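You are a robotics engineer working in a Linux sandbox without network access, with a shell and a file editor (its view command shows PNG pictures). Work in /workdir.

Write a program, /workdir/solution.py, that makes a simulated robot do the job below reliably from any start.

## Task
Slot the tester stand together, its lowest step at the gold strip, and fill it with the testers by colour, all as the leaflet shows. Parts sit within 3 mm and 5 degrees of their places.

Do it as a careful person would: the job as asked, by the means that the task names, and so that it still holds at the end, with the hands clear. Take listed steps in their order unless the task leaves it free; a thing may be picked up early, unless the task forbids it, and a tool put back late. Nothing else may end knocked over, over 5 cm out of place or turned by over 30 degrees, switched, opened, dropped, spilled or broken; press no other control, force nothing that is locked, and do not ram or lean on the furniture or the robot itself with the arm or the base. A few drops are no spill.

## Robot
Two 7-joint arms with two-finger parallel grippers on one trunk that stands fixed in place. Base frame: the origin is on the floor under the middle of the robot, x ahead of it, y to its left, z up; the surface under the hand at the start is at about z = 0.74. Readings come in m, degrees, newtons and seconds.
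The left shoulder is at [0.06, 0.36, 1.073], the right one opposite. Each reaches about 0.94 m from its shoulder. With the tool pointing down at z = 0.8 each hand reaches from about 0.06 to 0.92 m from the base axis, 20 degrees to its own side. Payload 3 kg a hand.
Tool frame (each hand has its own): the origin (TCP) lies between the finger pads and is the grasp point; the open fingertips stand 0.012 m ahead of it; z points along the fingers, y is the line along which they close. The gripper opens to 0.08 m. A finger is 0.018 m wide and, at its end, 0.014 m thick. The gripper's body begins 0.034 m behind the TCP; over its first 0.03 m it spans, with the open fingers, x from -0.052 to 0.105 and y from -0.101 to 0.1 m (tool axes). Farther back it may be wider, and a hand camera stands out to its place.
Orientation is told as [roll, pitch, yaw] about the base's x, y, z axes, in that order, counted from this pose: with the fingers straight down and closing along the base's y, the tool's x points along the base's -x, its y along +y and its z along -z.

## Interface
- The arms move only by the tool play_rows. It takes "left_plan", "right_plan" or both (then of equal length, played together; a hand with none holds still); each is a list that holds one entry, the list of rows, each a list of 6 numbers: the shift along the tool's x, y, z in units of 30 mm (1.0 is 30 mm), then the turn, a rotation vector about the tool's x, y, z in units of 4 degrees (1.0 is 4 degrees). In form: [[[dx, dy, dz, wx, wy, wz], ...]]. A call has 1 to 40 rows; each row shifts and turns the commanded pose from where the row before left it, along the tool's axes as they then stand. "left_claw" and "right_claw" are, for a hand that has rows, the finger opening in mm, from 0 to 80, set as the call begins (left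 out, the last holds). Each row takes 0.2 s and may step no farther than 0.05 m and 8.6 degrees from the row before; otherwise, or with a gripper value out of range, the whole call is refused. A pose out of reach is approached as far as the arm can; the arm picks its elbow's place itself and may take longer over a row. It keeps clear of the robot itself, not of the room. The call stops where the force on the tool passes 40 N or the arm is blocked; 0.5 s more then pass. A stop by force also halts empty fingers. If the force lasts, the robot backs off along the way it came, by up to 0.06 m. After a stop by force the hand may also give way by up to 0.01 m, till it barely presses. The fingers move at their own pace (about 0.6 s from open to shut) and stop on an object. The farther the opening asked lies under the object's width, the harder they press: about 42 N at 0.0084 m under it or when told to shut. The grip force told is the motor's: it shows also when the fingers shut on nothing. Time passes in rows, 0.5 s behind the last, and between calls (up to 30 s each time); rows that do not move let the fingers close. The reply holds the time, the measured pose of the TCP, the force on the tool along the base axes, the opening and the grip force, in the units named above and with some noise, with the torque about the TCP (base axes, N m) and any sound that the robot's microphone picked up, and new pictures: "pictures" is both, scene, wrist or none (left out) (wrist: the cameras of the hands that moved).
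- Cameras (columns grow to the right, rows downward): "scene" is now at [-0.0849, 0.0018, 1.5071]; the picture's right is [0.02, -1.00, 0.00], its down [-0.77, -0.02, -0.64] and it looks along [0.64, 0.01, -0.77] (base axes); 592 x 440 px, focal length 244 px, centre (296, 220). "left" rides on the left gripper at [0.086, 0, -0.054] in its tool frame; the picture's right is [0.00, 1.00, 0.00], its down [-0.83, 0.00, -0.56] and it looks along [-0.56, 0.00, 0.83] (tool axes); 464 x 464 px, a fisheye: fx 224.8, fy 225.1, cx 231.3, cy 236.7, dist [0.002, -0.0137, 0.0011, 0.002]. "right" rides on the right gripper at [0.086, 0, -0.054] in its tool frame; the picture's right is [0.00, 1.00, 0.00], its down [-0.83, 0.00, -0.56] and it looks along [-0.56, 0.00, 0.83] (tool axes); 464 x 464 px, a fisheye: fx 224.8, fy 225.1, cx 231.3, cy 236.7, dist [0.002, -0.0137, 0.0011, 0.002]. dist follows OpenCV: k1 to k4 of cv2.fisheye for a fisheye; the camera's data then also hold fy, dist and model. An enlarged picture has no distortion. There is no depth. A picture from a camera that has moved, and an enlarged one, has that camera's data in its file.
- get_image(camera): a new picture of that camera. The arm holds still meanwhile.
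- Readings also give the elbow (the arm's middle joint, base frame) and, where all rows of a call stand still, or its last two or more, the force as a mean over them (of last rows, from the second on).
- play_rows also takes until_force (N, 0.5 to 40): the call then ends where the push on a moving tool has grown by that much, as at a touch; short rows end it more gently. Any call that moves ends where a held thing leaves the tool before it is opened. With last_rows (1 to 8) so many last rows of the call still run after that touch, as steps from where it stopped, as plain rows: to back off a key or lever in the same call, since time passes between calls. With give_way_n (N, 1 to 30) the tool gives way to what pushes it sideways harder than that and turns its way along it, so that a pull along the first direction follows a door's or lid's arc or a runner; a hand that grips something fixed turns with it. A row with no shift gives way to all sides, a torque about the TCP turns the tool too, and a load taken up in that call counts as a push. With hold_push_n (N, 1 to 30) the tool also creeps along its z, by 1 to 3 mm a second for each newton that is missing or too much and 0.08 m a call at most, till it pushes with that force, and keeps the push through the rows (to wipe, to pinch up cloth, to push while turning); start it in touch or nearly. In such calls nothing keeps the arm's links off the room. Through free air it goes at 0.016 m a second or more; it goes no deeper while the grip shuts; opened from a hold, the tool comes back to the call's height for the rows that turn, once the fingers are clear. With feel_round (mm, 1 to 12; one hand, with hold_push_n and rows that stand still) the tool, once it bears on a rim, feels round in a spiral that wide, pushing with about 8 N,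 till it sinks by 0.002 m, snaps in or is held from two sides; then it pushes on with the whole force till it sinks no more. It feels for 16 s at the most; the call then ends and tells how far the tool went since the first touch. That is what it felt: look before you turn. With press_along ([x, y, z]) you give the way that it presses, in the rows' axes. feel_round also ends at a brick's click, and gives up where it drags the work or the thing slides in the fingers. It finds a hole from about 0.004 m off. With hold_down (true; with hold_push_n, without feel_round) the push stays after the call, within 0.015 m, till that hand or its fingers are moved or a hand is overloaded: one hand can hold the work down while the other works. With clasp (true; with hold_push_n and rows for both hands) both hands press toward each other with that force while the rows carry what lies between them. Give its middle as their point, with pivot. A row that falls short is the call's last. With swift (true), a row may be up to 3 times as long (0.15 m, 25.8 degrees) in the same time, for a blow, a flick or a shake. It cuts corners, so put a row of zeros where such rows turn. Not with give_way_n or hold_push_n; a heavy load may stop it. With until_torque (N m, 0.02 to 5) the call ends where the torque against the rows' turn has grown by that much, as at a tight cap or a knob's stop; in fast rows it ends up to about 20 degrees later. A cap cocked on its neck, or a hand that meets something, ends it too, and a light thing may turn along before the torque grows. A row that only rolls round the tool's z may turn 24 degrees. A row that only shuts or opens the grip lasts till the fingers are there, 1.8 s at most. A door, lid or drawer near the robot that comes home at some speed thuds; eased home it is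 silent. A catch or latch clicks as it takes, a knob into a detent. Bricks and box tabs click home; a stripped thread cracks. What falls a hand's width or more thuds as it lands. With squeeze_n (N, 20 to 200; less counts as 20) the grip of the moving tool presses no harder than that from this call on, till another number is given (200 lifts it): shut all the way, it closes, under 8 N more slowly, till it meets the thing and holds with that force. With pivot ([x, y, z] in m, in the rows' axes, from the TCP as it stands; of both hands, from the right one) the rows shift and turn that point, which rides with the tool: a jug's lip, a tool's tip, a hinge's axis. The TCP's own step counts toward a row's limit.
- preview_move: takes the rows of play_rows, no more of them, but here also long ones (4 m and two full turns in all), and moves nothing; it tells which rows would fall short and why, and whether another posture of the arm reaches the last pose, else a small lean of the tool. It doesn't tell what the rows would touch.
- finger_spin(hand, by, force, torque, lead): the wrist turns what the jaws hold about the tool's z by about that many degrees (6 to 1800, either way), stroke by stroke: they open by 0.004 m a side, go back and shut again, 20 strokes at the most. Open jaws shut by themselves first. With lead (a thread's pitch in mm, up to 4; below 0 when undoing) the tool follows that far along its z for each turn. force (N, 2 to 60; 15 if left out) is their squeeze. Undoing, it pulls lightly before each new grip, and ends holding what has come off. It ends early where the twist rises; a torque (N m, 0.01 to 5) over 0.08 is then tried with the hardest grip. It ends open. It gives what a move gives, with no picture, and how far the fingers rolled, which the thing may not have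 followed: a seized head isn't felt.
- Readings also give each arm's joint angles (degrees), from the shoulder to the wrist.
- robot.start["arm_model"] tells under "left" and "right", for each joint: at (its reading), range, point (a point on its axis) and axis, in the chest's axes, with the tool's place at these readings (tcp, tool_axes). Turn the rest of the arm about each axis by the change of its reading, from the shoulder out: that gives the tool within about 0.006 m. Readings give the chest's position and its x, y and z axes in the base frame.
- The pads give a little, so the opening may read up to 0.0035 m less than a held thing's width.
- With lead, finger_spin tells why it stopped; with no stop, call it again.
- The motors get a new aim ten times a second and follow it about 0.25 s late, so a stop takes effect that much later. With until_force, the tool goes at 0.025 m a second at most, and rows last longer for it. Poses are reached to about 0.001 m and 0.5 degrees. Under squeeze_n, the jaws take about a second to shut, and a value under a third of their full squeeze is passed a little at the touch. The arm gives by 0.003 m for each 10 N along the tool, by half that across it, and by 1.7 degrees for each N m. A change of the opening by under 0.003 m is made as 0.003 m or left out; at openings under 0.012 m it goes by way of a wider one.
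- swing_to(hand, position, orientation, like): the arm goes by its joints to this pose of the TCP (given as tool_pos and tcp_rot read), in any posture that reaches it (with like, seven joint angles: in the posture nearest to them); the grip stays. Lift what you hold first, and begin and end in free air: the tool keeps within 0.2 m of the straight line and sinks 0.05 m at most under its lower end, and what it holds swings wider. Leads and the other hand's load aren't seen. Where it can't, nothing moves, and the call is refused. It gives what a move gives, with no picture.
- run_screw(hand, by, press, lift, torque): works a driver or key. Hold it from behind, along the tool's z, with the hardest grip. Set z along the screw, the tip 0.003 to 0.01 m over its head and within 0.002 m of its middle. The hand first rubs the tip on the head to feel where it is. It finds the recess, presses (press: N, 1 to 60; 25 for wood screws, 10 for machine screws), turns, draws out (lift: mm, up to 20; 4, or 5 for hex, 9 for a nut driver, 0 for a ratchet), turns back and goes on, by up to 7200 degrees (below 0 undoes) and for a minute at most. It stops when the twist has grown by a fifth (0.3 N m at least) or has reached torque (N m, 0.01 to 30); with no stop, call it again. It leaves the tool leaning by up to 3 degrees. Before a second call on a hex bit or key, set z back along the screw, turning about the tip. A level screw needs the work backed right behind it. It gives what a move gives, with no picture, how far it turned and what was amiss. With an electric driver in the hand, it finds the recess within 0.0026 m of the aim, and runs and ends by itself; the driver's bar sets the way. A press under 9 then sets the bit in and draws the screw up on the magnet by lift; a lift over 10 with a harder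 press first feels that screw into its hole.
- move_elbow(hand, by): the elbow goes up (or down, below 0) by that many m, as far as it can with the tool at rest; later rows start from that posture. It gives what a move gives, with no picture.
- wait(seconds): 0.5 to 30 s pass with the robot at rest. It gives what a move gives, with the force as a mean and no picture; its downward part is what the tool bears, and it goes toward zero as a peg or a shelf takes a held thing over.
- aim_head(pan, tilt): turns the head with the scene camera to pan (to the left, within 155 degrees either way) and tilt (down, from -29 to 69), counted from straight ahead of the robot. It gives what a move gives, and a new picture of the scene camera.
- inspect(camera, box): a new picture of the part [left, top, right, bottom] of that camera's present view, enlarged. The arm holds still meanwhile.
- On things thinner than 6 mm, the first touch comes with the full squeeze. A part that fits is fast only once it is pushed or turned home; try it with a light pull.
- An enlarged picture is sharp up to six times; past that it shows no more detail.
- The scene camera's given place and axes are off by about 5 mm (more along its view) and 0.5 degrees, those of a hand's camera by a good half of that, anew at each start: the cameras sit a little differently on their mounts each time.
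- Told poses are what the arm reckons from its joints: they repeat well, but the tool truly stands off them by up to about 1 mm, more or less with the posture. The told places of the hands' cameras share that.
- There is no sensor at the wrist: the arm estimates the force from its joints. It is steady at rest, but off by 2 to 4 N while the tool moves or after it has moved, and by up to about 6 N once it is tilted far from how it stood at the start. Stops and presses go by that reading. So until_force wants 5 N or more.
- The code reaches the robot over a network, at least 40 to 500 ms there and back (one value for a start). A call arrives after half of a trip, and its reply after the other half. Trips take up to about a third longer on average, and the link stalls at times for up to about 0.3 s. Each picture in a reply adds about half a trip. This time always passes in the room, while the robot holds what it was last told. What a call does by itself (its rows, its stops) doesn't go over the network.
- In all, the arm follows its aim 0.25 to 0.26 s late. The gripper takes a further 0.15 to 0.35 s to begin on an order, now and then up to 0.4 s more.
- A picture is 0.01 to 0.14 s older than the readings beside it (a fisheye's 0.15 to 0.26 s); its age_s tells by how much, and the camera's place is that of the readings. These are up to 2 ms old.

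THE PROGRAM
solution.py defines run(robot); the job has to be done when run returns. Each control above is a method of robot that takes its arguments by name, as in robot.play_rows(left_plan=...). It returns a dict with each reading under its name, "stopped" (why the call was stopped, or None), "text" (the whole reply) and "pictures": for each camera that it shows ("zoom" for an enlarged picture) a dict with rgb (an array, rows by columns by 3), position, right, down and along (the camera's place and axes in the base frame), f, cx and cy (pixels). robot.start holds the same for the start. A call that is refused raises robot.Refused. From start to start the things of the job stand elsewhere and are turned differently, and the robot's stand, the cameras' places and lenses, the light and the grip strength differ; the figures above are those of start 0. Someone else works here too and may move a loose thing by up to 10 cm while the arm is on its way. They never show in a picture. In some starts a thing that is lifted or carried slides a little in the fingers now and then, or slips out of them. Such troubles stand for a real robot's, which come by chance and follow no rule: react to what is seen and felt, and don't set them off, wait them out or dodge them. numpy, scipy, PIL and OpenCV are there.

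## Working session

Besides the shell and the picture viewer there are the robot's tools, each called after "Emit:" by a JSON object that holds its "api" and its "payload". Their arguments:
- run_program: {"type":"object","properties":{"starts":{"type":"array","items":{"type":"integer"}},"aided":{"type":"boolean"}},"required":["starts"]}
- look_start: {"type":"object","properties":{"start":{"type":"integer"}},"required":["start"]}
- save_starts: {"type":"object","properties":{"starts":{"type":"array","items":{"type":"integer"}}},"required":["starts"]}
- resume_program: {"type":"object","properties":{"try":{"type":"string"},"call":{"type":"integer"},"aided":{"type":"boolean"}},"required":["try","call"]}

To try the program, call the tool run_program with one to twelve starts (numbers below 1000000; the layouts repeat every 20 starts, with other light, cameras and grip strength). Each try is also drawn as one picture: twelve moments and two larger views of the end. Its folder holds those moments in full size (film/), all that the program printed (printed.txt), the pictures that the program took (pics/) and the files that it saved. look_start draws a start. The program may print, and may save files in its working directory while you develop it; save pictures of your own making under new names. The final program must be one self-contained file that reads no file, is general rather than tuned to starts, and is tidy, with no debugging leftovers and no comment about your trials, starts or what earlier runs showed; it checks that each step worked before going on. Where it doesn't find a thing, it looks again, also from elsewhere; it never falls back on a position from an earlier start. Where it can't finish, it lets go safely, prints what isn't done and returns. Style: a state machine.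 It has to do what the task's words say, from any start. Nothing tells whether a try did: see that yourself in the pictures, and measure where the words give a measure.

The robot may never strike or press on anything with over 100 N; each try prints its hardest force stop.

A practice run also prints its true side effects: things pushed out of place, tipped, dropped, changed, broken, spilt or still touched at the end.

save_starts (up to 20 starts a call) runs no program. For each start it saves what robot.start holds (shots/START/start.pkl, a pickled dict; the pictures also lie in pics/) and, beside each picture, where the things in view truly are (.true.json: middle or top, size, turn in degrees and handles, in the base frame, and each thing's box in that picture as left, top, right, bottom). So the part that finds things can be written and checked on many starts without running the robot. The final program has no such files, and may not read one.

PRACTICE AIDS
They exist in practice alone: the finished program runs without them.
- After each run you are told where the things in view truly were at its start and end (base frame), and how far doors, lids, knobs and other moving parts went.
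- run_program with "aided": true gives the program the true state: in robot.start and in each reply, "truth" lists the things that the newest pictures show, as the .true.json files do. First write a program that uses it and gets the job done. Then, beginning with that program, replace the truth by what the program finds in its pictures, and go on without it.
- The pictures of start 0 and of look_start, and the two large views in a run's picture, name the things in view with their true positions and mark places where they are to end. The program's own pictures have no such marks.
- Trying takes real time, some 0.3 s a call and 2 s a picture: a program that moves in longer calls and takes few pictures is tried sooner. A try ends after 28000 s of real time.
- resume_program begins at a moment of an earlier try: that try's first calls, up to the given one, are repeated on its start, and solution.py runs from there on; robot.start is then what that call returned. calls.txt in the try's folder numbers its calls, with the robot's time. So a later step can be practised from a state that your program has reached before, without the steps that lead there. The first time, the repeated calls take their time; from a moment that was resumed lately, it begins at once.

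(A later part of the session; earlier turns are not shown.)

```bash
cd /workdir; grep -v "  fit " runs/076_start4/log.txt | cut -c1-170 | sed -n 30,100p
```

```text
192.7 #115     play_ l 1  [ 360.2  600.2 1130. ] [ -0.2 -28.2 -72.2] F [ 0.4 -0.8 -1.3] gap 80.0  
194.0 #116     play_ r 3  [ 685.7 -503.  1011.2] [ 0.   0.1 88.8] F [ 0.1  0.7 -1.5] gap 50.2  
198.4 #117     swing r 0  [ 691.1 -314.1 1005.4] [  0.    9.8 -53.7] F [-0.8  0.5 -0.8] gap 50.2  
199.4 #118     play_ r 2  [ 691.1 -314.3 1005.2] [  0.    9.8 -53.7] F [-0.8  0.5 -0.8] gap 50.2  
199.4 #118    LOOK right 118
202.8 #119     swing r 0  [ 694.2 -496.5 1005.5] [ 0.2 10.1 46. ] F [0.8 2.5 0.4] gap 50.2  
203.7 #120     play_ r 2  [ 694.1 -496.4 1005.3] [ 0.2 10.2 45.9] F [0.8 2.5 0.3] gap 50.2  
203.7 #120    LOOK right 120
206.4 #121     swing r 0  [ 359.8 -600.8 1129.6] [  0.2 -28.1  71.7] F [ 2.9  0.1 -1.7] gap 50.2  
207.4 #123    SIDE scene 123 f 856
207.4 #123    SEATED header sign q 0.39 h -9.0
207.4 #123    DROPPED header sign True [ 687.  -443.5  743.2   -1.3 -126.5  126.9]
207.4 #123 STATE choose
207.4 #123 STATE choose_for_flat_sign 
207.4 #123 STATE right_sign
231.8 #124     swing r 0  [ 684.9 -593.9  883.4] [ -0.1   0.  -91.3] F [-1.8  0.8  0.1] gap 50.2  
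233.0 #125     play_ r 3 {'right_claw': 50.0} [ 684.7 -593.9  883.3] [ -0.1   0.  -91.2] F [-1.5  1.2  0.3] gap 50.2  
233.0 #125    LOOK right 125
235.2 #126     play_ r 7  [ 684.5 -594.1  767.7] [ -0.2   0.  -91.2] F [ 0.5  0.6 -0.9] gap 50.2  
236.3 #127     play_ r 1 {'until_force': 8} [ 684.5 -594.1  752.8] [ -0.1   0.  -91.2] F [ 0.9 -0.3 -0.3] gap 50.2  
244.9 #128     play_ r 40  [ 685.7 -471.7  851.4] [  7.5   0.1 -91.1] F [ 1.2  0.3 -3.8] gap 50.2  
250.9 #129     play_ r 27  [ 633.7 -423.5  829.5] [  0.2 -19.8  -1.6] F [ 1.5 -0.2 -0.3] gap 50.2  
252.5 #130     play_ r 1 {'right_claw': 0.0} [ 633.8 -423.2  829.5] [  0.2 -19.7  -1.6] F [ 0.9 -0.1 -0.9] gap 0.0  
253.7 #131     play_ r 1 {'right_claw': 24.0} [ 633.8 -423.2  829.5] [  0.2 -19.7  -1.6] F [ 0.9  0.  -0.9] gap 24.0  
256.1 #132     play_ r 9  [ 634.2 -423.3  929.4] [  0.2 -19.7  -1.6] F [ 0.5  0.5 -1.5] gap 24.0  
256.1 #132    LOOK right 132
256.1 #132 STATE choose
256.1 #132 STATE search
257.1 #133     play_ l 1  [ 360.2  600.2 1130. ] [ -0.2 -28.2 -72.2] F [ 0.1 -1.2 -0.6] gap 80.0  
258.2 #134     play_ r 2  [ 633.6 -423.3 1010.6] [  0.3 -20.1  -1.6] F [ 0.7  0.1 -2.6] gap 24.0  
260.6 #135     swing r 0  [ 700.2 -352.9 1006.1] [  0.1  10.  -57.7] F [-1.   0.6 -2. ] gap 24.0  
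261.6 #136     play_ r 2  [ 700.2 -353.5 1006. ] [  0.2  10.  -57.6] F [-0.8  0.7 -1.3] gap 24.0  
261.6 #136    LOOK right 136
264.9 #137     swing r 0  [ 704.9 -536.1 1005.3] [ 0.1  9.8 42.9] F [-1.8  3.  -1.5] gap 24.0  
265.9 #138     play_ r 2  [ 704.8 -536.2 1005.3] [ 0.1  9.8 42.9] F [-1.7  2.7 -1.4] gap 24.0  
265.9 #138    LOOK right 138
268.6 #139     swing r 0  [ 359.6 -600.3 1130.5] [ -0.1 -27.8  71.9] F [ 2.5  1.8 -1.6] gap 24.0  
269.6 #141    SIDE scene 141 f 810
269.6 #141    SEATED header sign q 0.24 h -3.6
269.6 #141    DROPPED header sign True [ 687.1 -434.8  743.9   -1.3 -127.   126.4]
269.6 #141 STATE choose
269.6 #141 STATE choose_for_flat_sign 
269.6 #141 STATE right_sign
294.3 #142     swing r 0  [ 684.  -593.8  883.2] [  0.1   0.2 -91.1] F [-0.4  1.1 -0.8] gap 24.0  
295.7 #143     play_ r 3 {'right_claw': 50.0} [ 683.7 -593.6  883. ] [  0.1   0.2 -91.1] F [ 0.5  1.1 -0.9] gap 50.0  
295.7 #143    LOOK right 143
297.9 #144     play_ r 7  [ 683.4 -593.9  768.1] [  0.1   0.2 -91.1] F [ 1.1  0.8 -0.9] gap 50.0  
299.1 #145     play_ r 1 {'until_force': 8} [ 683.8 -593.5  753.3] [  0.1   0.2 -91.1] F [0.6 1.4 0.9] gap 50.0  
307.9 #146     play_ r 40  [ 684.8 -471.   850.8] [  7.4  -0.1 -91.1] F [ 1.5  0.1 -1.5] gap 50.0  
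313.9 #147     play_ r 27  [ 633.1 -422.6  829.3] [ -0.1 -19.7  -1.4] F [ 0.1 -1.7 -2.3] gap 50.0  
315.4 #148     play_ r 1 {'right_claw': 0.0} [ 633.2 -422.6  829.4] [  0.  -20.1  -1.4] F [ 1.3 -0.8 -2.2] gap 0.0  
316.6 #149     play_ r 1 {'right_claw': 24.0} [ 633.2 -422.6  829.4] [  0.  -20.1  -1.4] F [ 1.3 -0.8 -2.2] gap 24.0  
319.0 #150     play_ r 9  [ 632.6 -423.   928.9] [  0.  -20.1  -1.4] F [-0.2  1.3 -2. ] gap 24.0  
319.0 #150    LOOK right 150
319.0 #150 STATE choose
319.0 #150 STATE search
320.0 #151     play_ l 1  [ 360.2  600.1 1129.9] [ -0.2 -28.2 -72.2] F [-0.9 -0.5 -1.9] gap 80.0  
321.1 #152     play_ r 2  [ 632.4 -423.  1010.4] [  0.  -19.9  -1.3] F [ 0.5  1.  -2.8] gap 24.0  
323.5 #153     swing r 0  [ 700.4 -344.1 1005.5] [  0.    9.9 -56.6] F [-0.9  0.1 -1.3] gap 24.0  
324.5 #154     play_ r 2  [ 700.3 -344.5 1005.9] [  0.1   9.8 -56.5] F [-0.2  0.2 -0.4] gap 24.0  
324.5 #154    LOOK right 154
327.8 #155     swing r 0  [ 704.8 -526.8 1005.8] [ 0.1 10.  43.6] F [-0.2  3.1 -0.5] gap 24.0  
328.8 #156     play_ r 2  [ 704.8 -526.7 1005.8] [ 0.1 10.  43.5] F [-0.3  3.2 -0.6] gap 24.0  
328.8 #156    LOOK right 156
331.5 #157     swing r 0  [ 359.9 -600.3 1129.9] [  0.  -28.1  72.1] F [ 3.6  0.7 -0.7] gap 24.0  
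332.6 #159    SIDE scene 159 f 820
332.6 #159    SEATED header sign q 0.37 h -11.1
332.6 #159    DROPPED header sign True [ 687.2 -433.5  743.6   -1.  -127.1  126.4]
332.6 #159 STATE choose
332.6 #159 STATE choose_for_flat_sign 
332.6 #159 STATE right_sign
```

```bash
cd /workdir && md5sum solution.py tmp/solution_plain_ctx21a.py && wc -l solution.py tmp/solution_plain_ctx21a.py && ls runs | tail -12
```

```text
8d28e5994bdbe4166510ca7d82790fa4  solution.py
5b44794996249bd783b37d506521ada6  tmp/solution_plain_ctx21a.py
  2528 solution.py
  2250 tmp/solution_plain_ctx21a.py
  4778 total
069_start4
069_start5
069_start6
069_start7
069_start9
070_start4
071_start4
072_start4
073_start4
074_start4
075_start4
076_start4
```

```bash
cd /workdir && cut -c1-220 runs/076_start4/log.txt | head -150
```

```text
157.5 #92 STATE choose
157.5 #92 STATE choose_for_flat_sign 
157.5 #92 STATE right_sign
163.1 #93     swing r 0  [ 676.  -456.   902.5] [ 0.1  0.1 88.3] F [-0.1 -1.  -2.3] gap 0.0  
164.7 #94     play_ r 3 {'right_claw': 50.0} [ 675.7 -456.3  903.3] [ 0.1  0.1 88.8] F [ 0.4 -0.6 -2. ] gap 50.2  
164.7 #94    LOOK right 94
164.7 #94       fit group1 pr 5.0 d [ 0.2  0.3 -0.  -0.  -0.   0.1] q 0.94 188 1.0
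164.7 #94       fit group2 pr 5.0 d [-0.2 -0.3  0.   0.  -0.  -0.1] q 0.92 292 0.6
167.0 #95     play_ r 7  [ 675.5 -457.2  788.4] [ 0.1  0.1 88.8] F [-1.4  0.7 -0.5] gap 50.2  
168.5 #96     play_ r 1 {'until_force': 8} [ 676.2 -457.5  775. ] [ 0.   0.1 88.8] F [1.2 0.9 1.2] gap 50.3 STOP the force on the tool changed by as much as was asked 
169.8 #97     play_ r 3  [ 676.5 -457.8  774.8] [ 0.   0.  88.8] F [-0.2  0.7  7. ] gap 50.2  
171.0 #98     play_ r 3  [ 676.5 -457.7  774.8] [ 0.   0.  88.8] F [ 1.1 -0.7  8.1] gap 50.2  
172.2 #99     play_ r 3  [ 678.4 -463.5  773.6] [-0.1  0.  88.9] F [-0.3  4.6  6.9] gap 50.2  
173.4 #100     play_ r 3  [ 678.5 -463.7  773.5] [-0.1  0.  88.9] F [-0.8  4.8  8.7] gap 50.2  
174.6 #101     play_ r 3  [ 680.2 -471.4  772.3] [-0.1  0.  88.9] F [1.8 5.  5.3] gap 50.2  
175.8 #102     play_ r 3  [ 680.2 -471.4  772.3] [ 0.  -0.1 88.8] F [-1.2  5.3  8.6] gap 50.2  
177.0 #103     play_ r 3  [ 682.  -480.6  771. ] [ 0.   0.  88.8] F [0.1 3.1 7.4] gap 50.2  
178.2 #104     play_ r 3  [ 682.  -480.6  771. ] [ 0.   0.  88.8] F [-0.4  3.1  7.9] gap 50.2  
179.3 #105     play_ r 3  [ 683.1 -486.5  770.1] [ 0.  -0.1 88.8] F [-1.2  4.6 11.4] gap 50.2  
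180.5 #106     play_ r 3  [ 684.  -496.1  764.8] [ 0.1  0.1 88.8] F [-1.9  1.9  0.3] gap 50.2  
181.7 #107     play_ r 3  [ 684.2 -496.2  762. ] [ 0.1  0.1 88.8] F [0.4 0.8 1.9] gap 50.2  
182.9 #108     play_ r 3  [ 684.  -496.1  758.6] [ 0.   0.1 88.8] F [0.  1.7 0.7] gap 50.2  
184.1 #109     play_ r 3  [ 684.4 -496.2  758.4] [ 0.   0.  88.8] F [-1.   2.5  4.3] gap 50.2  
185.3 #110     play_ r 3  [ 684.7 -496.2  758. ] [ 0.   0.  88.8] F [-0.3  2.7  7.5] gap 50.2  
186.5 #111     play_ r 3  [ 684.7 -496.2  758. ] [ 0.   0.  88.8] F [-1.2  2.8  9.7] gap 50.2  
187.7 #112     play_ r 3  [ 687.1 -502.9  758.2] [ 0.   0.  88.9] F [-0.6  4.3  6.8] gap 50.2  
189.3 #113     play_ r 5  [ 686.3 -502.3  778.8] [ 0.1  0.1 88.8] F [ 0.7  1.3 -3.6] gap 50.2  
191.7 #114     play_ r 9  [ 686.4 -502.6  878.5] [ 0.1  0.1 88.8] F [-0.6  1.  -1.2] gap 50.2  
191.7 #114    LOOK right 114
191.7 #114       fit group2 pr 5.0 d [0.  0.9 0.  0.  0.  0. ] q 0.80 373 0.8
191.7 #114 STATE choose
191.7 #114 STATE search
192.7 #115     play_ l 1  [ 360.2  600.2 1130. ] [ -0.2 -28.2 -72.2] F [ 0.4 -0.8 -1.3] gap 80.0  
194.0 #116     play_ r 3  [ 685.7 -503.  1011.2] [ 0.   0.1 88.8] F [ 0.1  0.7 -1.5] gap 50.2  
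198.4 #117     swing r 0  [ 691.1 -314.1 1005.4] [  0.    9.8 -53.7] F [-0.8  0.5 -0.8] gap 50.2  
199.4 #118     play_ r 2  [ 691.1 -314.3 1005.2] [  0.    9.8 -53.7] F [-0.8  0.5 -0.8] gap 50.2  
199.4 #118    LOOK right 118
202.8 #119     swing r 0  [ 694.2 -496.5 1005.5] [ 0.2 10.1 46. ] F [0.8 2.5 0.4] gap 50.2  
203.7 #120     play_ r 2  [ 694.1 -496.4 1005.3] [ 0.2 10.2 45.9] F [0.8 2.5 0.3] gap 50.2  
203.7 #120    LOOK right 120
206.4 #121     swing r 0  [ 359.8 -600.8 1129.6] [  0.2 -28.1  71.7] F [ 2.9  0.1 -1.7] gap 50.2  
207.4 #123    SIDE scene 123 f 856
207.4 #123       fit group17 pr 3 d [ 0.6  0.2 -0.1 -0.  -0.  -0.2] q 0.84 995 1.0
207.4 #123       fit SIGN pr 1.5 d [ 0.1  1.   3.4  0.3  0.1 -0.5] q 0.23 382 1.3
207.4 #123       fit SIGN pr 3 d [  2.    4.8 -32.5   2.4   2.5  -0.2] q 0.39 407 1.4
207.4 #123    SEATED header sign q 0.39 h -9.0
207.4 #123       fit SIGN pr 8 d [-0.1 -0.6 -9.7  2.6 -2.5 -0.4] q 0.87 604 2.1
207.4 #123       fit SIGN pr 8 d [-0.2  0.6  9.7  2.6  2.5  0.4] q 0.92 616 2.1
207.4 #123       fit SIGN pr 8 d [ 2.1  0.2 -1.6  3.2  0.9  0.5] q 0.92 616 2.1
207.4 #123       fit SIGN pr 8 d [ 2.  -0.3  1.6  3.3 -1.  -0.4] q 0.87 604 2.1
207.4 #123       fit SIGN pr 8 d [-13.    6.   10.8   0.2  -1.9  -4.4] q 0.92 616 2.1
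207.4 #123       fit SIGN pr 8 d [-13.   -6.1 -10.8   0.3   1.8   4.4] q 0.87 604 2.1
207.4 #123       fit SIGN pr 8 d [-10.9   7.9  11.6  -9.8  -0.9   2.1] q 0.92 616 2.1
207.4 #123       fit SIGN pr 8 d [-10.9  -7.9 -11.6  -9.7   0.8  -2.1] q 0.87 604 2.1
207.4 #123       fit SIGN pr 8 d [-11.6   3.8   0.8   0.7   5.   -3.4] q 0.92 616 2.1
207.4 #123       fit SIGN pr 8 d [-11.7  -3.8  -0.8   0.7  -5.1   3.4] q 0.87 604 2.1
207.4 #123       fit SIGN pr 8 d [ 23.8 -10.1   5.5  -0.8  -3.6  -5.2] q 0.86 611 2.1
207.4 #123       fit SIGN pr 8 d [ 3.1  7.4 -3.8 -0.9  3.9  6.2] q 0.30 594 2.1
207.4 #123       fit SIGN pr 8 d [-0.4 -1.8  0.2 -4.   0.   0.1] q 0.20 576 2.0
207.4 #123       fit SIGN pr 8 d [-1.6 -0.9  6.4  1.1  3.7 -0. ] q 0.27 799 2.8
207.4 #123       fit SIGN pr 8 d [-8.3 -0.9  5.7  1.  -3.8  0.1] q 0.25 799 2.8
207.4 #123    DROPPED header sign True [ 687.  -443.5  743.2   -1.3 -126.5  126.9]
207.4 #123 STATE choose
207.4 #123 STATE choose_for_flat_sign 
207.4 #123 STATE right_sign
231.8 #124     swing r 0  [ 684.9 -593.9  883.4] [ -0.1   0.  -91.3] F [-1.8  0.8  0.1] gap 50.2  
233.0 #125     play_ r 3 {'right_claw': 50.0} [ 684.7 -593.9  883.3] [ -0.1   0.  -91.2] F [-1.5  1.2  0.3] gap 50.2  
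233.0 #125    LOOK right 125
233.0 #125       fit group1 pr 5.0 d [ 0.1 -0.8  0.   0.  -0.   0.1] q 0.96 188 1.0
233.0 #125       fit group2 pr 5.0 d [ 0.1 -0.  -0.   0.   0.   0.2] q 0.98 129 0.3
235.2 #126     play_ r 7  [ 684.5 -594.1  767.7] [ -0.2   0.  -91.2] F [ 0.5  0.6 -0.9] gap 50.2  
236.3 #127     play_ r 1 {'until_force': 8} [ 684.5 -594.1  752.8] [ -0.1   0.  -91.2] F [ 0.9 -0.3 -0.3] gap 50.2  
244.9 #128     play_ r 40  [ 685.7 -471.7  851.4] [  7.5   0.1 -91.1] F [ 1.2  0.3 -3.8] gap 50.2  
250.9 #129     play_ r 27  [ 633.7 -423.5  829.5] [  0.2 -19.8  -1.6] F [ 1.5 -0.2 -0.3] gap 50.2  
252.5 #130     play_ r 1 {'right_claw': 0.0} [ 633.8 -423.2  829.5] [  0.2 -19.7  -1.6] F [ 0.9 -0.1 -0.9] gap 0.0  
253.7 #131     play_ r 1 {'right_claw': 24.0} [ 633.8 -423.2  829.5] [  0.2 -19.7  -1.6] F [ 0.9  0.  -0.9] gap 24.0  
256.1 #132     play_ r 9  [ 634.2 -423.3  929.4] [  0.2 -19.7  -1.6] F [ 0.5  0.5 -1.5] gap 24.0  
256.1 #132    LOOK right 132
256.1 #132       fit group2 pr 5.0 d [-1.1  0.4  0.   0.   0.   0.1] q 0.97 303 0.8
256.1 #132 STATE choose
256.1 #132 STATE search
257.1 #133     play_ l 1  [ 360.2  600.2 1130. ] [ -0.2 -28.2 -72.2] F [ 0.1 -1.2 -0.6] gap 80.0  
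258.2 #134     play_ r 2  [ 633.6 -423.3 1010.6] [  0.3 -20.1  -1.6] F [ 0.7  0.1 -2.6] gap 24.0  
260.6 #135     swing r 0  [ 700.2 -352.9 1006.1] [  0.1  10.  -57.7] F [-1.   0.6 -2. ] gap 24.0  
261.6 #136     play_ r 2  [ 700.2 -353.5 1006. ] [  0.2  10.  -57.6] F [-0.8  0.7 -1.3] gap 24.0  
261.6 #136    LOOK right 136
264.9 #137     swing r 0  [ 704.9 -536.1 1005.3] [ 0.1  9.8 42.9] F [-1.8  3.  -1.5] gap 24.0  
265.9 #138     play_ r 2  [ 704.8 -536.2 1005.3] [ 0.1  9.8 42.9] F [-1.7  2.7 -1.4] gap 24.0  
265.9 #138    LOOK right 138
268.6 #139     swing r 0  [ 359.6 -600.3 1130.5] [ -0.1 -27.8  71.9] F [ 2.5  1.8 -1.6] gap 24.0  
269.6 #141    SIDE scene 141 f 810
269.6 #141       fit group17 pr 3 d [ 0.5  0.3 -0.1 -0.  -0.  -0.2] q 0.84 996 1.0
269.6 #141       fit SIGN pr 1.5 d [ 0.1  4.6 -5.2  2.1  0.7  0.9] q 0.24 358 1.2
269.6 #141       fit SIGN pr 3 d [ -0.4   7.4 -31.5   3.1   3.7  -0.3] q 0.32 374 1.3
269.6 #141    SEATED header sign q 0.24 h -3.6
269.6 #141       fit SIGN pr 8 d [ 0.  -1.7 -3.4  1.5 -0.3 -0.1] q 0.85 578 2.0
269.6 #141       fit SIGN pr 8 d [-0.   1.8  3.4  1.5  0.3  0.1] q 0.90 580 2.0
269.6 #141       fit SIGN pr 8 d [13.2 -5.6  8.2  0.6 -1.6 -4.2] q 0.90 580 2.0
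269.6 #141       fit SIGN pr 8 d [13.3  5.7 -8.2  0.5  1.6  4.2] q 0.85 578 2.0
269.6 #141       fit SIGN pr 8 d [ 0.2  5.5  7.6 -2.7 -3.4  3.8] q 0.90 580 2.0
269.6 #141       fit SIGN pr 8 d [ 0.2 -5.5 -7.6 -2.6  3.4 -3.8] q 0.85 578 2.0
269.6 #141       fit SIGN pr 8 d [-29.7   2.7   3.5  -1.1   1.   -2.8] q 0.72 575 1.9
269.6 #141       fit SIGN pr 8 d [-29.9  -3.   -3.4  -0.3  -1.    2.8] q 0.85 578 2.0
269.6 #141       fit SIGN pr 8 d [  1.1  -3.8 -15.3  -2.3  -2.8  -3.1] q 0.85 578 2.0
269.6 #141       fit SIGN pr 8 d [ 1.1  3.8 15.3 -2.4  2.7  3.1] q 0.90 580 2.0
269.6 #141       fit SIGN pr 8 d [ 15.1   3.9 -12.2  -0.1  -5.8   3.5] q 0.85 578 2.0
269.6 #141       fit SIGN pr 8 d [15.1 -3.9 12.2 -0.1  5.8 -3.5] q 0.90 580 2.0
269.6 #141       fit SIGN pr 8 d [ 0.6  0.2 -0.3  1.1 -0.   0.1] q 0.22 557 1.9
269.6 #141       fit SIGN pr 8 d [ 9.5 -5.7  4.7  3.   2.6 -0.9] q 0.24 666 2.3
269.6 #141       fit SIGN pr 8 d [ 7.5 -1.5  3.3  4.2 -3.3  0.5] q 0.21 610 2.1
269.6 #141    DROPPED header sign True [ 687.1 -434.8  743.9   -1.3 -127.   126.4]
269.6 #141 STATE choose
269.6 #141 STATE choose_for_flat_sign 
269.6 #141 STATE right_sign
294.3 #142     swing r 0  [ 684.  -593.8  883.2] [  0.1   0.2 -91.1] F [-0.4  1.1 -0.8] gap 24.0  
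295.7 #143     play_ r 3 {'right_claw': 50.0} [ 683.7 -593.6  883. ] [  0.1   0.2 -91.1] F [ 0.5  1.1 -0.9] gap 50.0  
295.7 #143    LOOK right 143
295.7 #143       fit group1 pr 5.0 d [-0.1  0.8 -0.   0.  -0.   0. ] q 0.94 142 0.8
295.7 #143       fit group2 pr 5.0 d [0.8 0.9 0.  0.  0.  0.1] q 0.96 75 0.2
297.9 #144     play_ r 7  [ 683.4 -593.9  768.1] [  0.1   0.2 -91.1] F [ 1.1  0.8 -0.9] gap 50.0  
299.1 #145     play_ r 1 {'until_force': 8} [ 683.8 -593.5  753.3] [  0.1   0.2 -91.1] F [0.6 1.4 0.9] gap 50.0  
307.9 #146     play_ r 40  [ 684.8 -471.   850.8] [  7.4  -0.1 -91.1] F [ 1.5  0.1 -1.5] gap 50.0  
313.9 #147     play_ r 27  [ 633.1 -422.6  829.3] [ -0.1 -19.7  -1.4] F [ 0.1 -1.7 -2.3] gap 50.0  
315.4 #148     play_ r 1 {'right_claw': 0.0} [ 633.2 -422.6  829.4] [  0.  -20.1  -1.4] F [ 1.3 -0.8 -2.2] gap 0.0  
316.6 #149     play_ r 1 {'right_claw': 24.0} [ 633.2 -422.6  829.4] [  0.  -20.1  -1.4] F [ 1.3 -0.8 -2.2] gap 24.0  
319.0 #150     play_ r 9  [ 632.6 -423.   928.9] [  0.  -20.1  -1.4] F [-0.2  1.3 -2. ] gap 24.0  
319.0 #150    LOOK right 150
319.0 #150       fit group2 pr 5.0 d [ 0.2  1.   0.   0.  -0.   0.2] q 0.97 303 0.8
319.0 #150 STATE choose
319.0 #150 STATE search
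320.0 #151     play_ l 1  [ 360.2  600.1 1129.9] [ -0.2 -28.2 -72.2] F [-0.9 -0.5 -1.9] gap 80.0  
321.1 #152     play_ r 2  [ 632.4 -423.  1010.4] [  0.  -19.9  -1.3] F [ 0.5  1.  -2.8] gap 24.0  
323.5 #153     swing r 0  [ 700.4 -344.1 1005.5] [  0.    9.9 -56.6] F [-0.9  0.1 -1.3] gap 24.0  
324.5 #154     play_ r 2  [ 700.3 -344.5 1005.9] [  0.1   9.8 -56.5] F [-0.2  0.2 -0.4] gap 24.0  
324.5 #154    LOOK right 154
327.8 #155     swing r 0  [ 704.8 -526.8 1005.8] [ 0.1 10.  43.6] F [-0.2  3.1 -0.5] gap 24.0  
328.8 #156     play_ r 2  [ 704.8 -526.7 1005.8] [ 0.1 10.  43.5] F [-0.3  3.2 -0.6] gap 24.0  
328.8 #156    LOOK right 156
331.5 #157     swing r 0  [ 359.9 -600.3 1129.9] [  0.  -28.1  72.1] F [ 3.6  0.7 -0.7] gap 24.0  
332.6 #159    SIDE scene 159 f 820
332.6 #159       fit group17 pr 3 d [ 0.6  0.1 -0.  -0.  -0.  -0.1] q 0.84 995 1.0
332.6 #159       fit SIGN pr 1.5 d [0.2 4.4 0.6 1.  1.3 0.1] q 0.21 331 1.2
332.6 #159       fit SIGN pr 3 d [  2.1   7.9 -36.1   1.6   3.2   0.7] q 0.37 386 1.3
332.6 #159    SEATED header sign q 0.37 h -11.1
332.6 #159       fit SIGN pr 8 d [ 1.5 -0.6  3.5 -1.  -0.1  1.1] q 0.91 576 2.0
332.6 #159       fit SIGN pr 8 d [ 1.5  0.5 -3.5 -0.9  0.1 -1.1] q 0.85 575 2.0
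332.6 #159       fit SIGN pr 8 d [-10.5   2.    5.6  -0.4   1.6  -2.4] q 0.91 576 2.0
332.6 #159       fit SIGN pr 8 d [-10.5  -2.   -5.7  -0.2  -1.6   2.4] q 0.85 575 2.0
332.6 #159       fit SIGN pr 8 d [-13.3  -3.5   7.4   0.3   3.    3.1] q 0.91 576 2.0
332.6 #159       fit SIGN pr 8 d [-13.3   3.5  -7.4   0.1  -3.   -3.1] q 0.85 575 2.0
```

```bash
cd /workdir && cp tmp/solution_plain_ctx21a.py solution.py && grep -v "fit SIGN" runs/076_start4/log.txt | cut -c1-200 | sed -n '118,260p'
```

```text
360.2 #162     play_ r 7  [ 685.1 -592.6  768.3] [  0.2   0.  -91. ] F [ 0.   1.2 -1.4] gap 50.0  
361.4 #163     play_ r 1 {'until_force': 8} [ 685.2 -592.6  753. ] [  0.2   0.  -91. ] F [ 2.1  0.6 -0.4] gap 50.0  
370.0 #164     play_ r 40  [ 685.2 -469.5  850.9] [  7.2   0.1 -90.9] F [ 0.   0.7 -2.2] gap 50.0  
376.0 #165     play_ r 27  [ 633.4 -421.9  829.2] [  0.1 -20.2  -1. ] F [ 0.8 -0.9 -2.4] gap 50.0  
377.4 #166     play_ r 1 {'right_claw': 0.0} [ 633.5 -421.7  829.2] [  0.1 -20.2  -1. ] F [ 0.2 -0.3 -2.4] gap 0.0  
378.4 #167     play_ r 1 {'right_claw': 24.0} [ 633.5 -421.7  829.2] [  0.1 -20.2  -1. ] F [ 0.1 -0.3 -2.4] gap 24.0  
380.8 #168     play_ r 9  [ 633.5 -422.1  928.8] [  0.2 -20.2  -1. ] F [ 0.7 -0.2 -4.6] gap 24.0  
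380.8 #168    LOOK right 168
380.8 #168       fit group2 pr 5.0 d [ 0.   1.   0.   0.  -0.   0.1] q 0.96 302 0.8
380.8 #168 STATE choose
380.8 #168 STATE search
381.7 #169     play_ l 1  [ 360.1  600.4 1129.9] [ -0.2 -28.2 -72.2] F [-0.2 -0.1 -1.3] gap 80.0  
382.7 #170     play_ r 2  [ 634.1 -422.1 1010.2] [  0.2 -20.2  -1. ] F [ 1.  -1.  -2.6] gap 24.0  
385.2 #171     swing r 0  [ 700.7 -343.5 1004.9] [  0.    9.9 -56.7] F [-0.2 -1.2  0.3] gap 24.0  
386.2 #172     play_ r 2  [ 700.6 -343.6 1006. ] [  0.1   9.9 -56.6] F [ 0.4 -1.1 -0.2] gap 24.0  
386.2 #172    LOOK right 172
389.5 #173     swing r 0  [ 704.9 -526.1 1005.7] [ 0.  10.  43.6] F [-0.1  2.6 -2.3] gap 24.0  
390.5 #174     play_ r 2  [ 704.9 -526.1 1005.7] [ 0.  10.  43.6] F [ 0.  3. -2.] gap 24.0  
390.5 #174    LOOK right 174
393.1 #175     swing r 0  [ 359.8 -599.9 1129.9] [ -0.1 -28.1  71.9] F [ 0.4 -0.1 -1.5] gap 24.0  
394.2 #177    SIDE scene 177 f 820
394.2 #177       fit group17 pr 3 d [ 0.5  0.1 -0.  -0.  -0.  -0.1] q 0.83 995 1.0
394.2 #177    SEATED header sign q 0.38 h -11.6
394.2 #177    DROPPED header sign True [ 687.3 -432.6  743.7   -0.9 -127.3  126.5]
394.2 #177 STATE choose
394.2 #177 STATE choose_for_flat_sign 
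394.2 #177 STATE right_sign
418.6 #178     swing r 0  [ 685.4 -591.1  883. ] [ -0.2   0.  -91.1] F [1.2 2.7 0.5] gap 24.0  
420.2 #179     play_ r 3 {'right_claw': 50.0} [ 685.4 -591.1  883. ] [ -0.2   0.  -91.1] F [1.3 2.7 0.6] gap 50.0  
420.2 #179    LOOK right 179
420.2 #179       fit group1 pr 5.0 d [-0.1  0.9  0.  -0.   0.  -0. ] q 0.96 183 1.0
420.2 #179       fit group2 pr 5.0 d [0.4 0.7 0.  0.  0.  0.1] q 0.95 76 0.2
422.4 #180     play_ r 7  [ 685.5 -591.3  768.2] [ -0.2   0.  -91.1] F [-0.9  0.4 -0.4] gap 50.0  
423.6 #181     play_ r 1 {'until_force': 8} [ 685.3 -591.2  753.1] [ -0.2   0.  -91.1] F [ 0.6  1.6 -1. ] gap 50.0  
432.1 #182     play_ r 40  [ 685.3 -468.9  851.7] [  7.5   0.1 -91. ] F [-0.4 -0.2 -3.4] gap 50.0  
438.2 #183     play_ r 27  [ 633.5 -420.9  829.9] [  0.  -20.1  -0.9] F [ 1.1 -0.7 -1.1] gap 50.0  
439.6 #184     play_ r 1 {'right_claw': 0.0} [ 633.8 -422.5  829.9] [ -0.4 -20.   -0.8] F [-0.8 -1.6 -1.5] gap 5.8  
442.0 #185     play_ r 9  [ 633.9 -421.1  929. ] [  0.  -19.9  -0.9] F [-0.3  2.1 -5.7] gap 5.8  
442.0 #185    LOOK right 185
442.0 #185       fit group2 pr 5.0 d [-0.3 11.6  0.   0.  -0.  -0. ] q 0.94 256 0.7
442.0 #185       fit group2 pr 1 d [-0.2 -3.  -0.   0.   0.  -0.1] q 0.62 263 0.7
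442.0 #185 STATE choose
442.0 #185 STATE finish
442.0 #185 STATE lay_down
444.6 #186     swing r 0  [ 590.4 -499.6  905. ] [  0.2 -19.8  -0.3] F [ 0.7  1.7 -3.2] gap 5.8  
445.6 #187     play_ r 2  [ 590.6 -499.6  905.1] [  0.2 -19.8  -0.2] F [ 0.7  1.6 -3.2] gap 5.8  
445.6 #187    LOOK right 187
447.0 #188     play_ r 3  [ 591.9 -500.5  872.3] [  0.2 -19.8  -0.2] F [ 0.   0.4 -1.7] gap 5.8  
449.8 #189     play_ r 2 {'until_force': 9} [ 592.1 -500.5  829.5] [  0.1 -20.   -0.1] F [ 0.8 -0.1 -1.1] gap 5.8 STOP the force on the tool changed by as much as was asked 
451.1 #190     play_ r 1 {'right_claw': 9.0} [ 591.7 -500.5  829.3] [  0.1 -19.5  -0.1] F [ 0.1 -0.4 -0.3] gap 9.5  
452.3 #191     play_ r 3  [ 591.4 -500.3  884. ] [  0.1 -19.5  -0.1] F [ 1.7  0.5 -3.7] gap 9.5  
452.3 #191 STATE choose
452.3 #191 STATE finish
455.3 #192     swing r 0  [ 359.6 -600.  1130. ] [  0.  -28.   71.9] F [ 2.   0.2 -1.3] gap 9.5  
455.3 #192 STATE report
```

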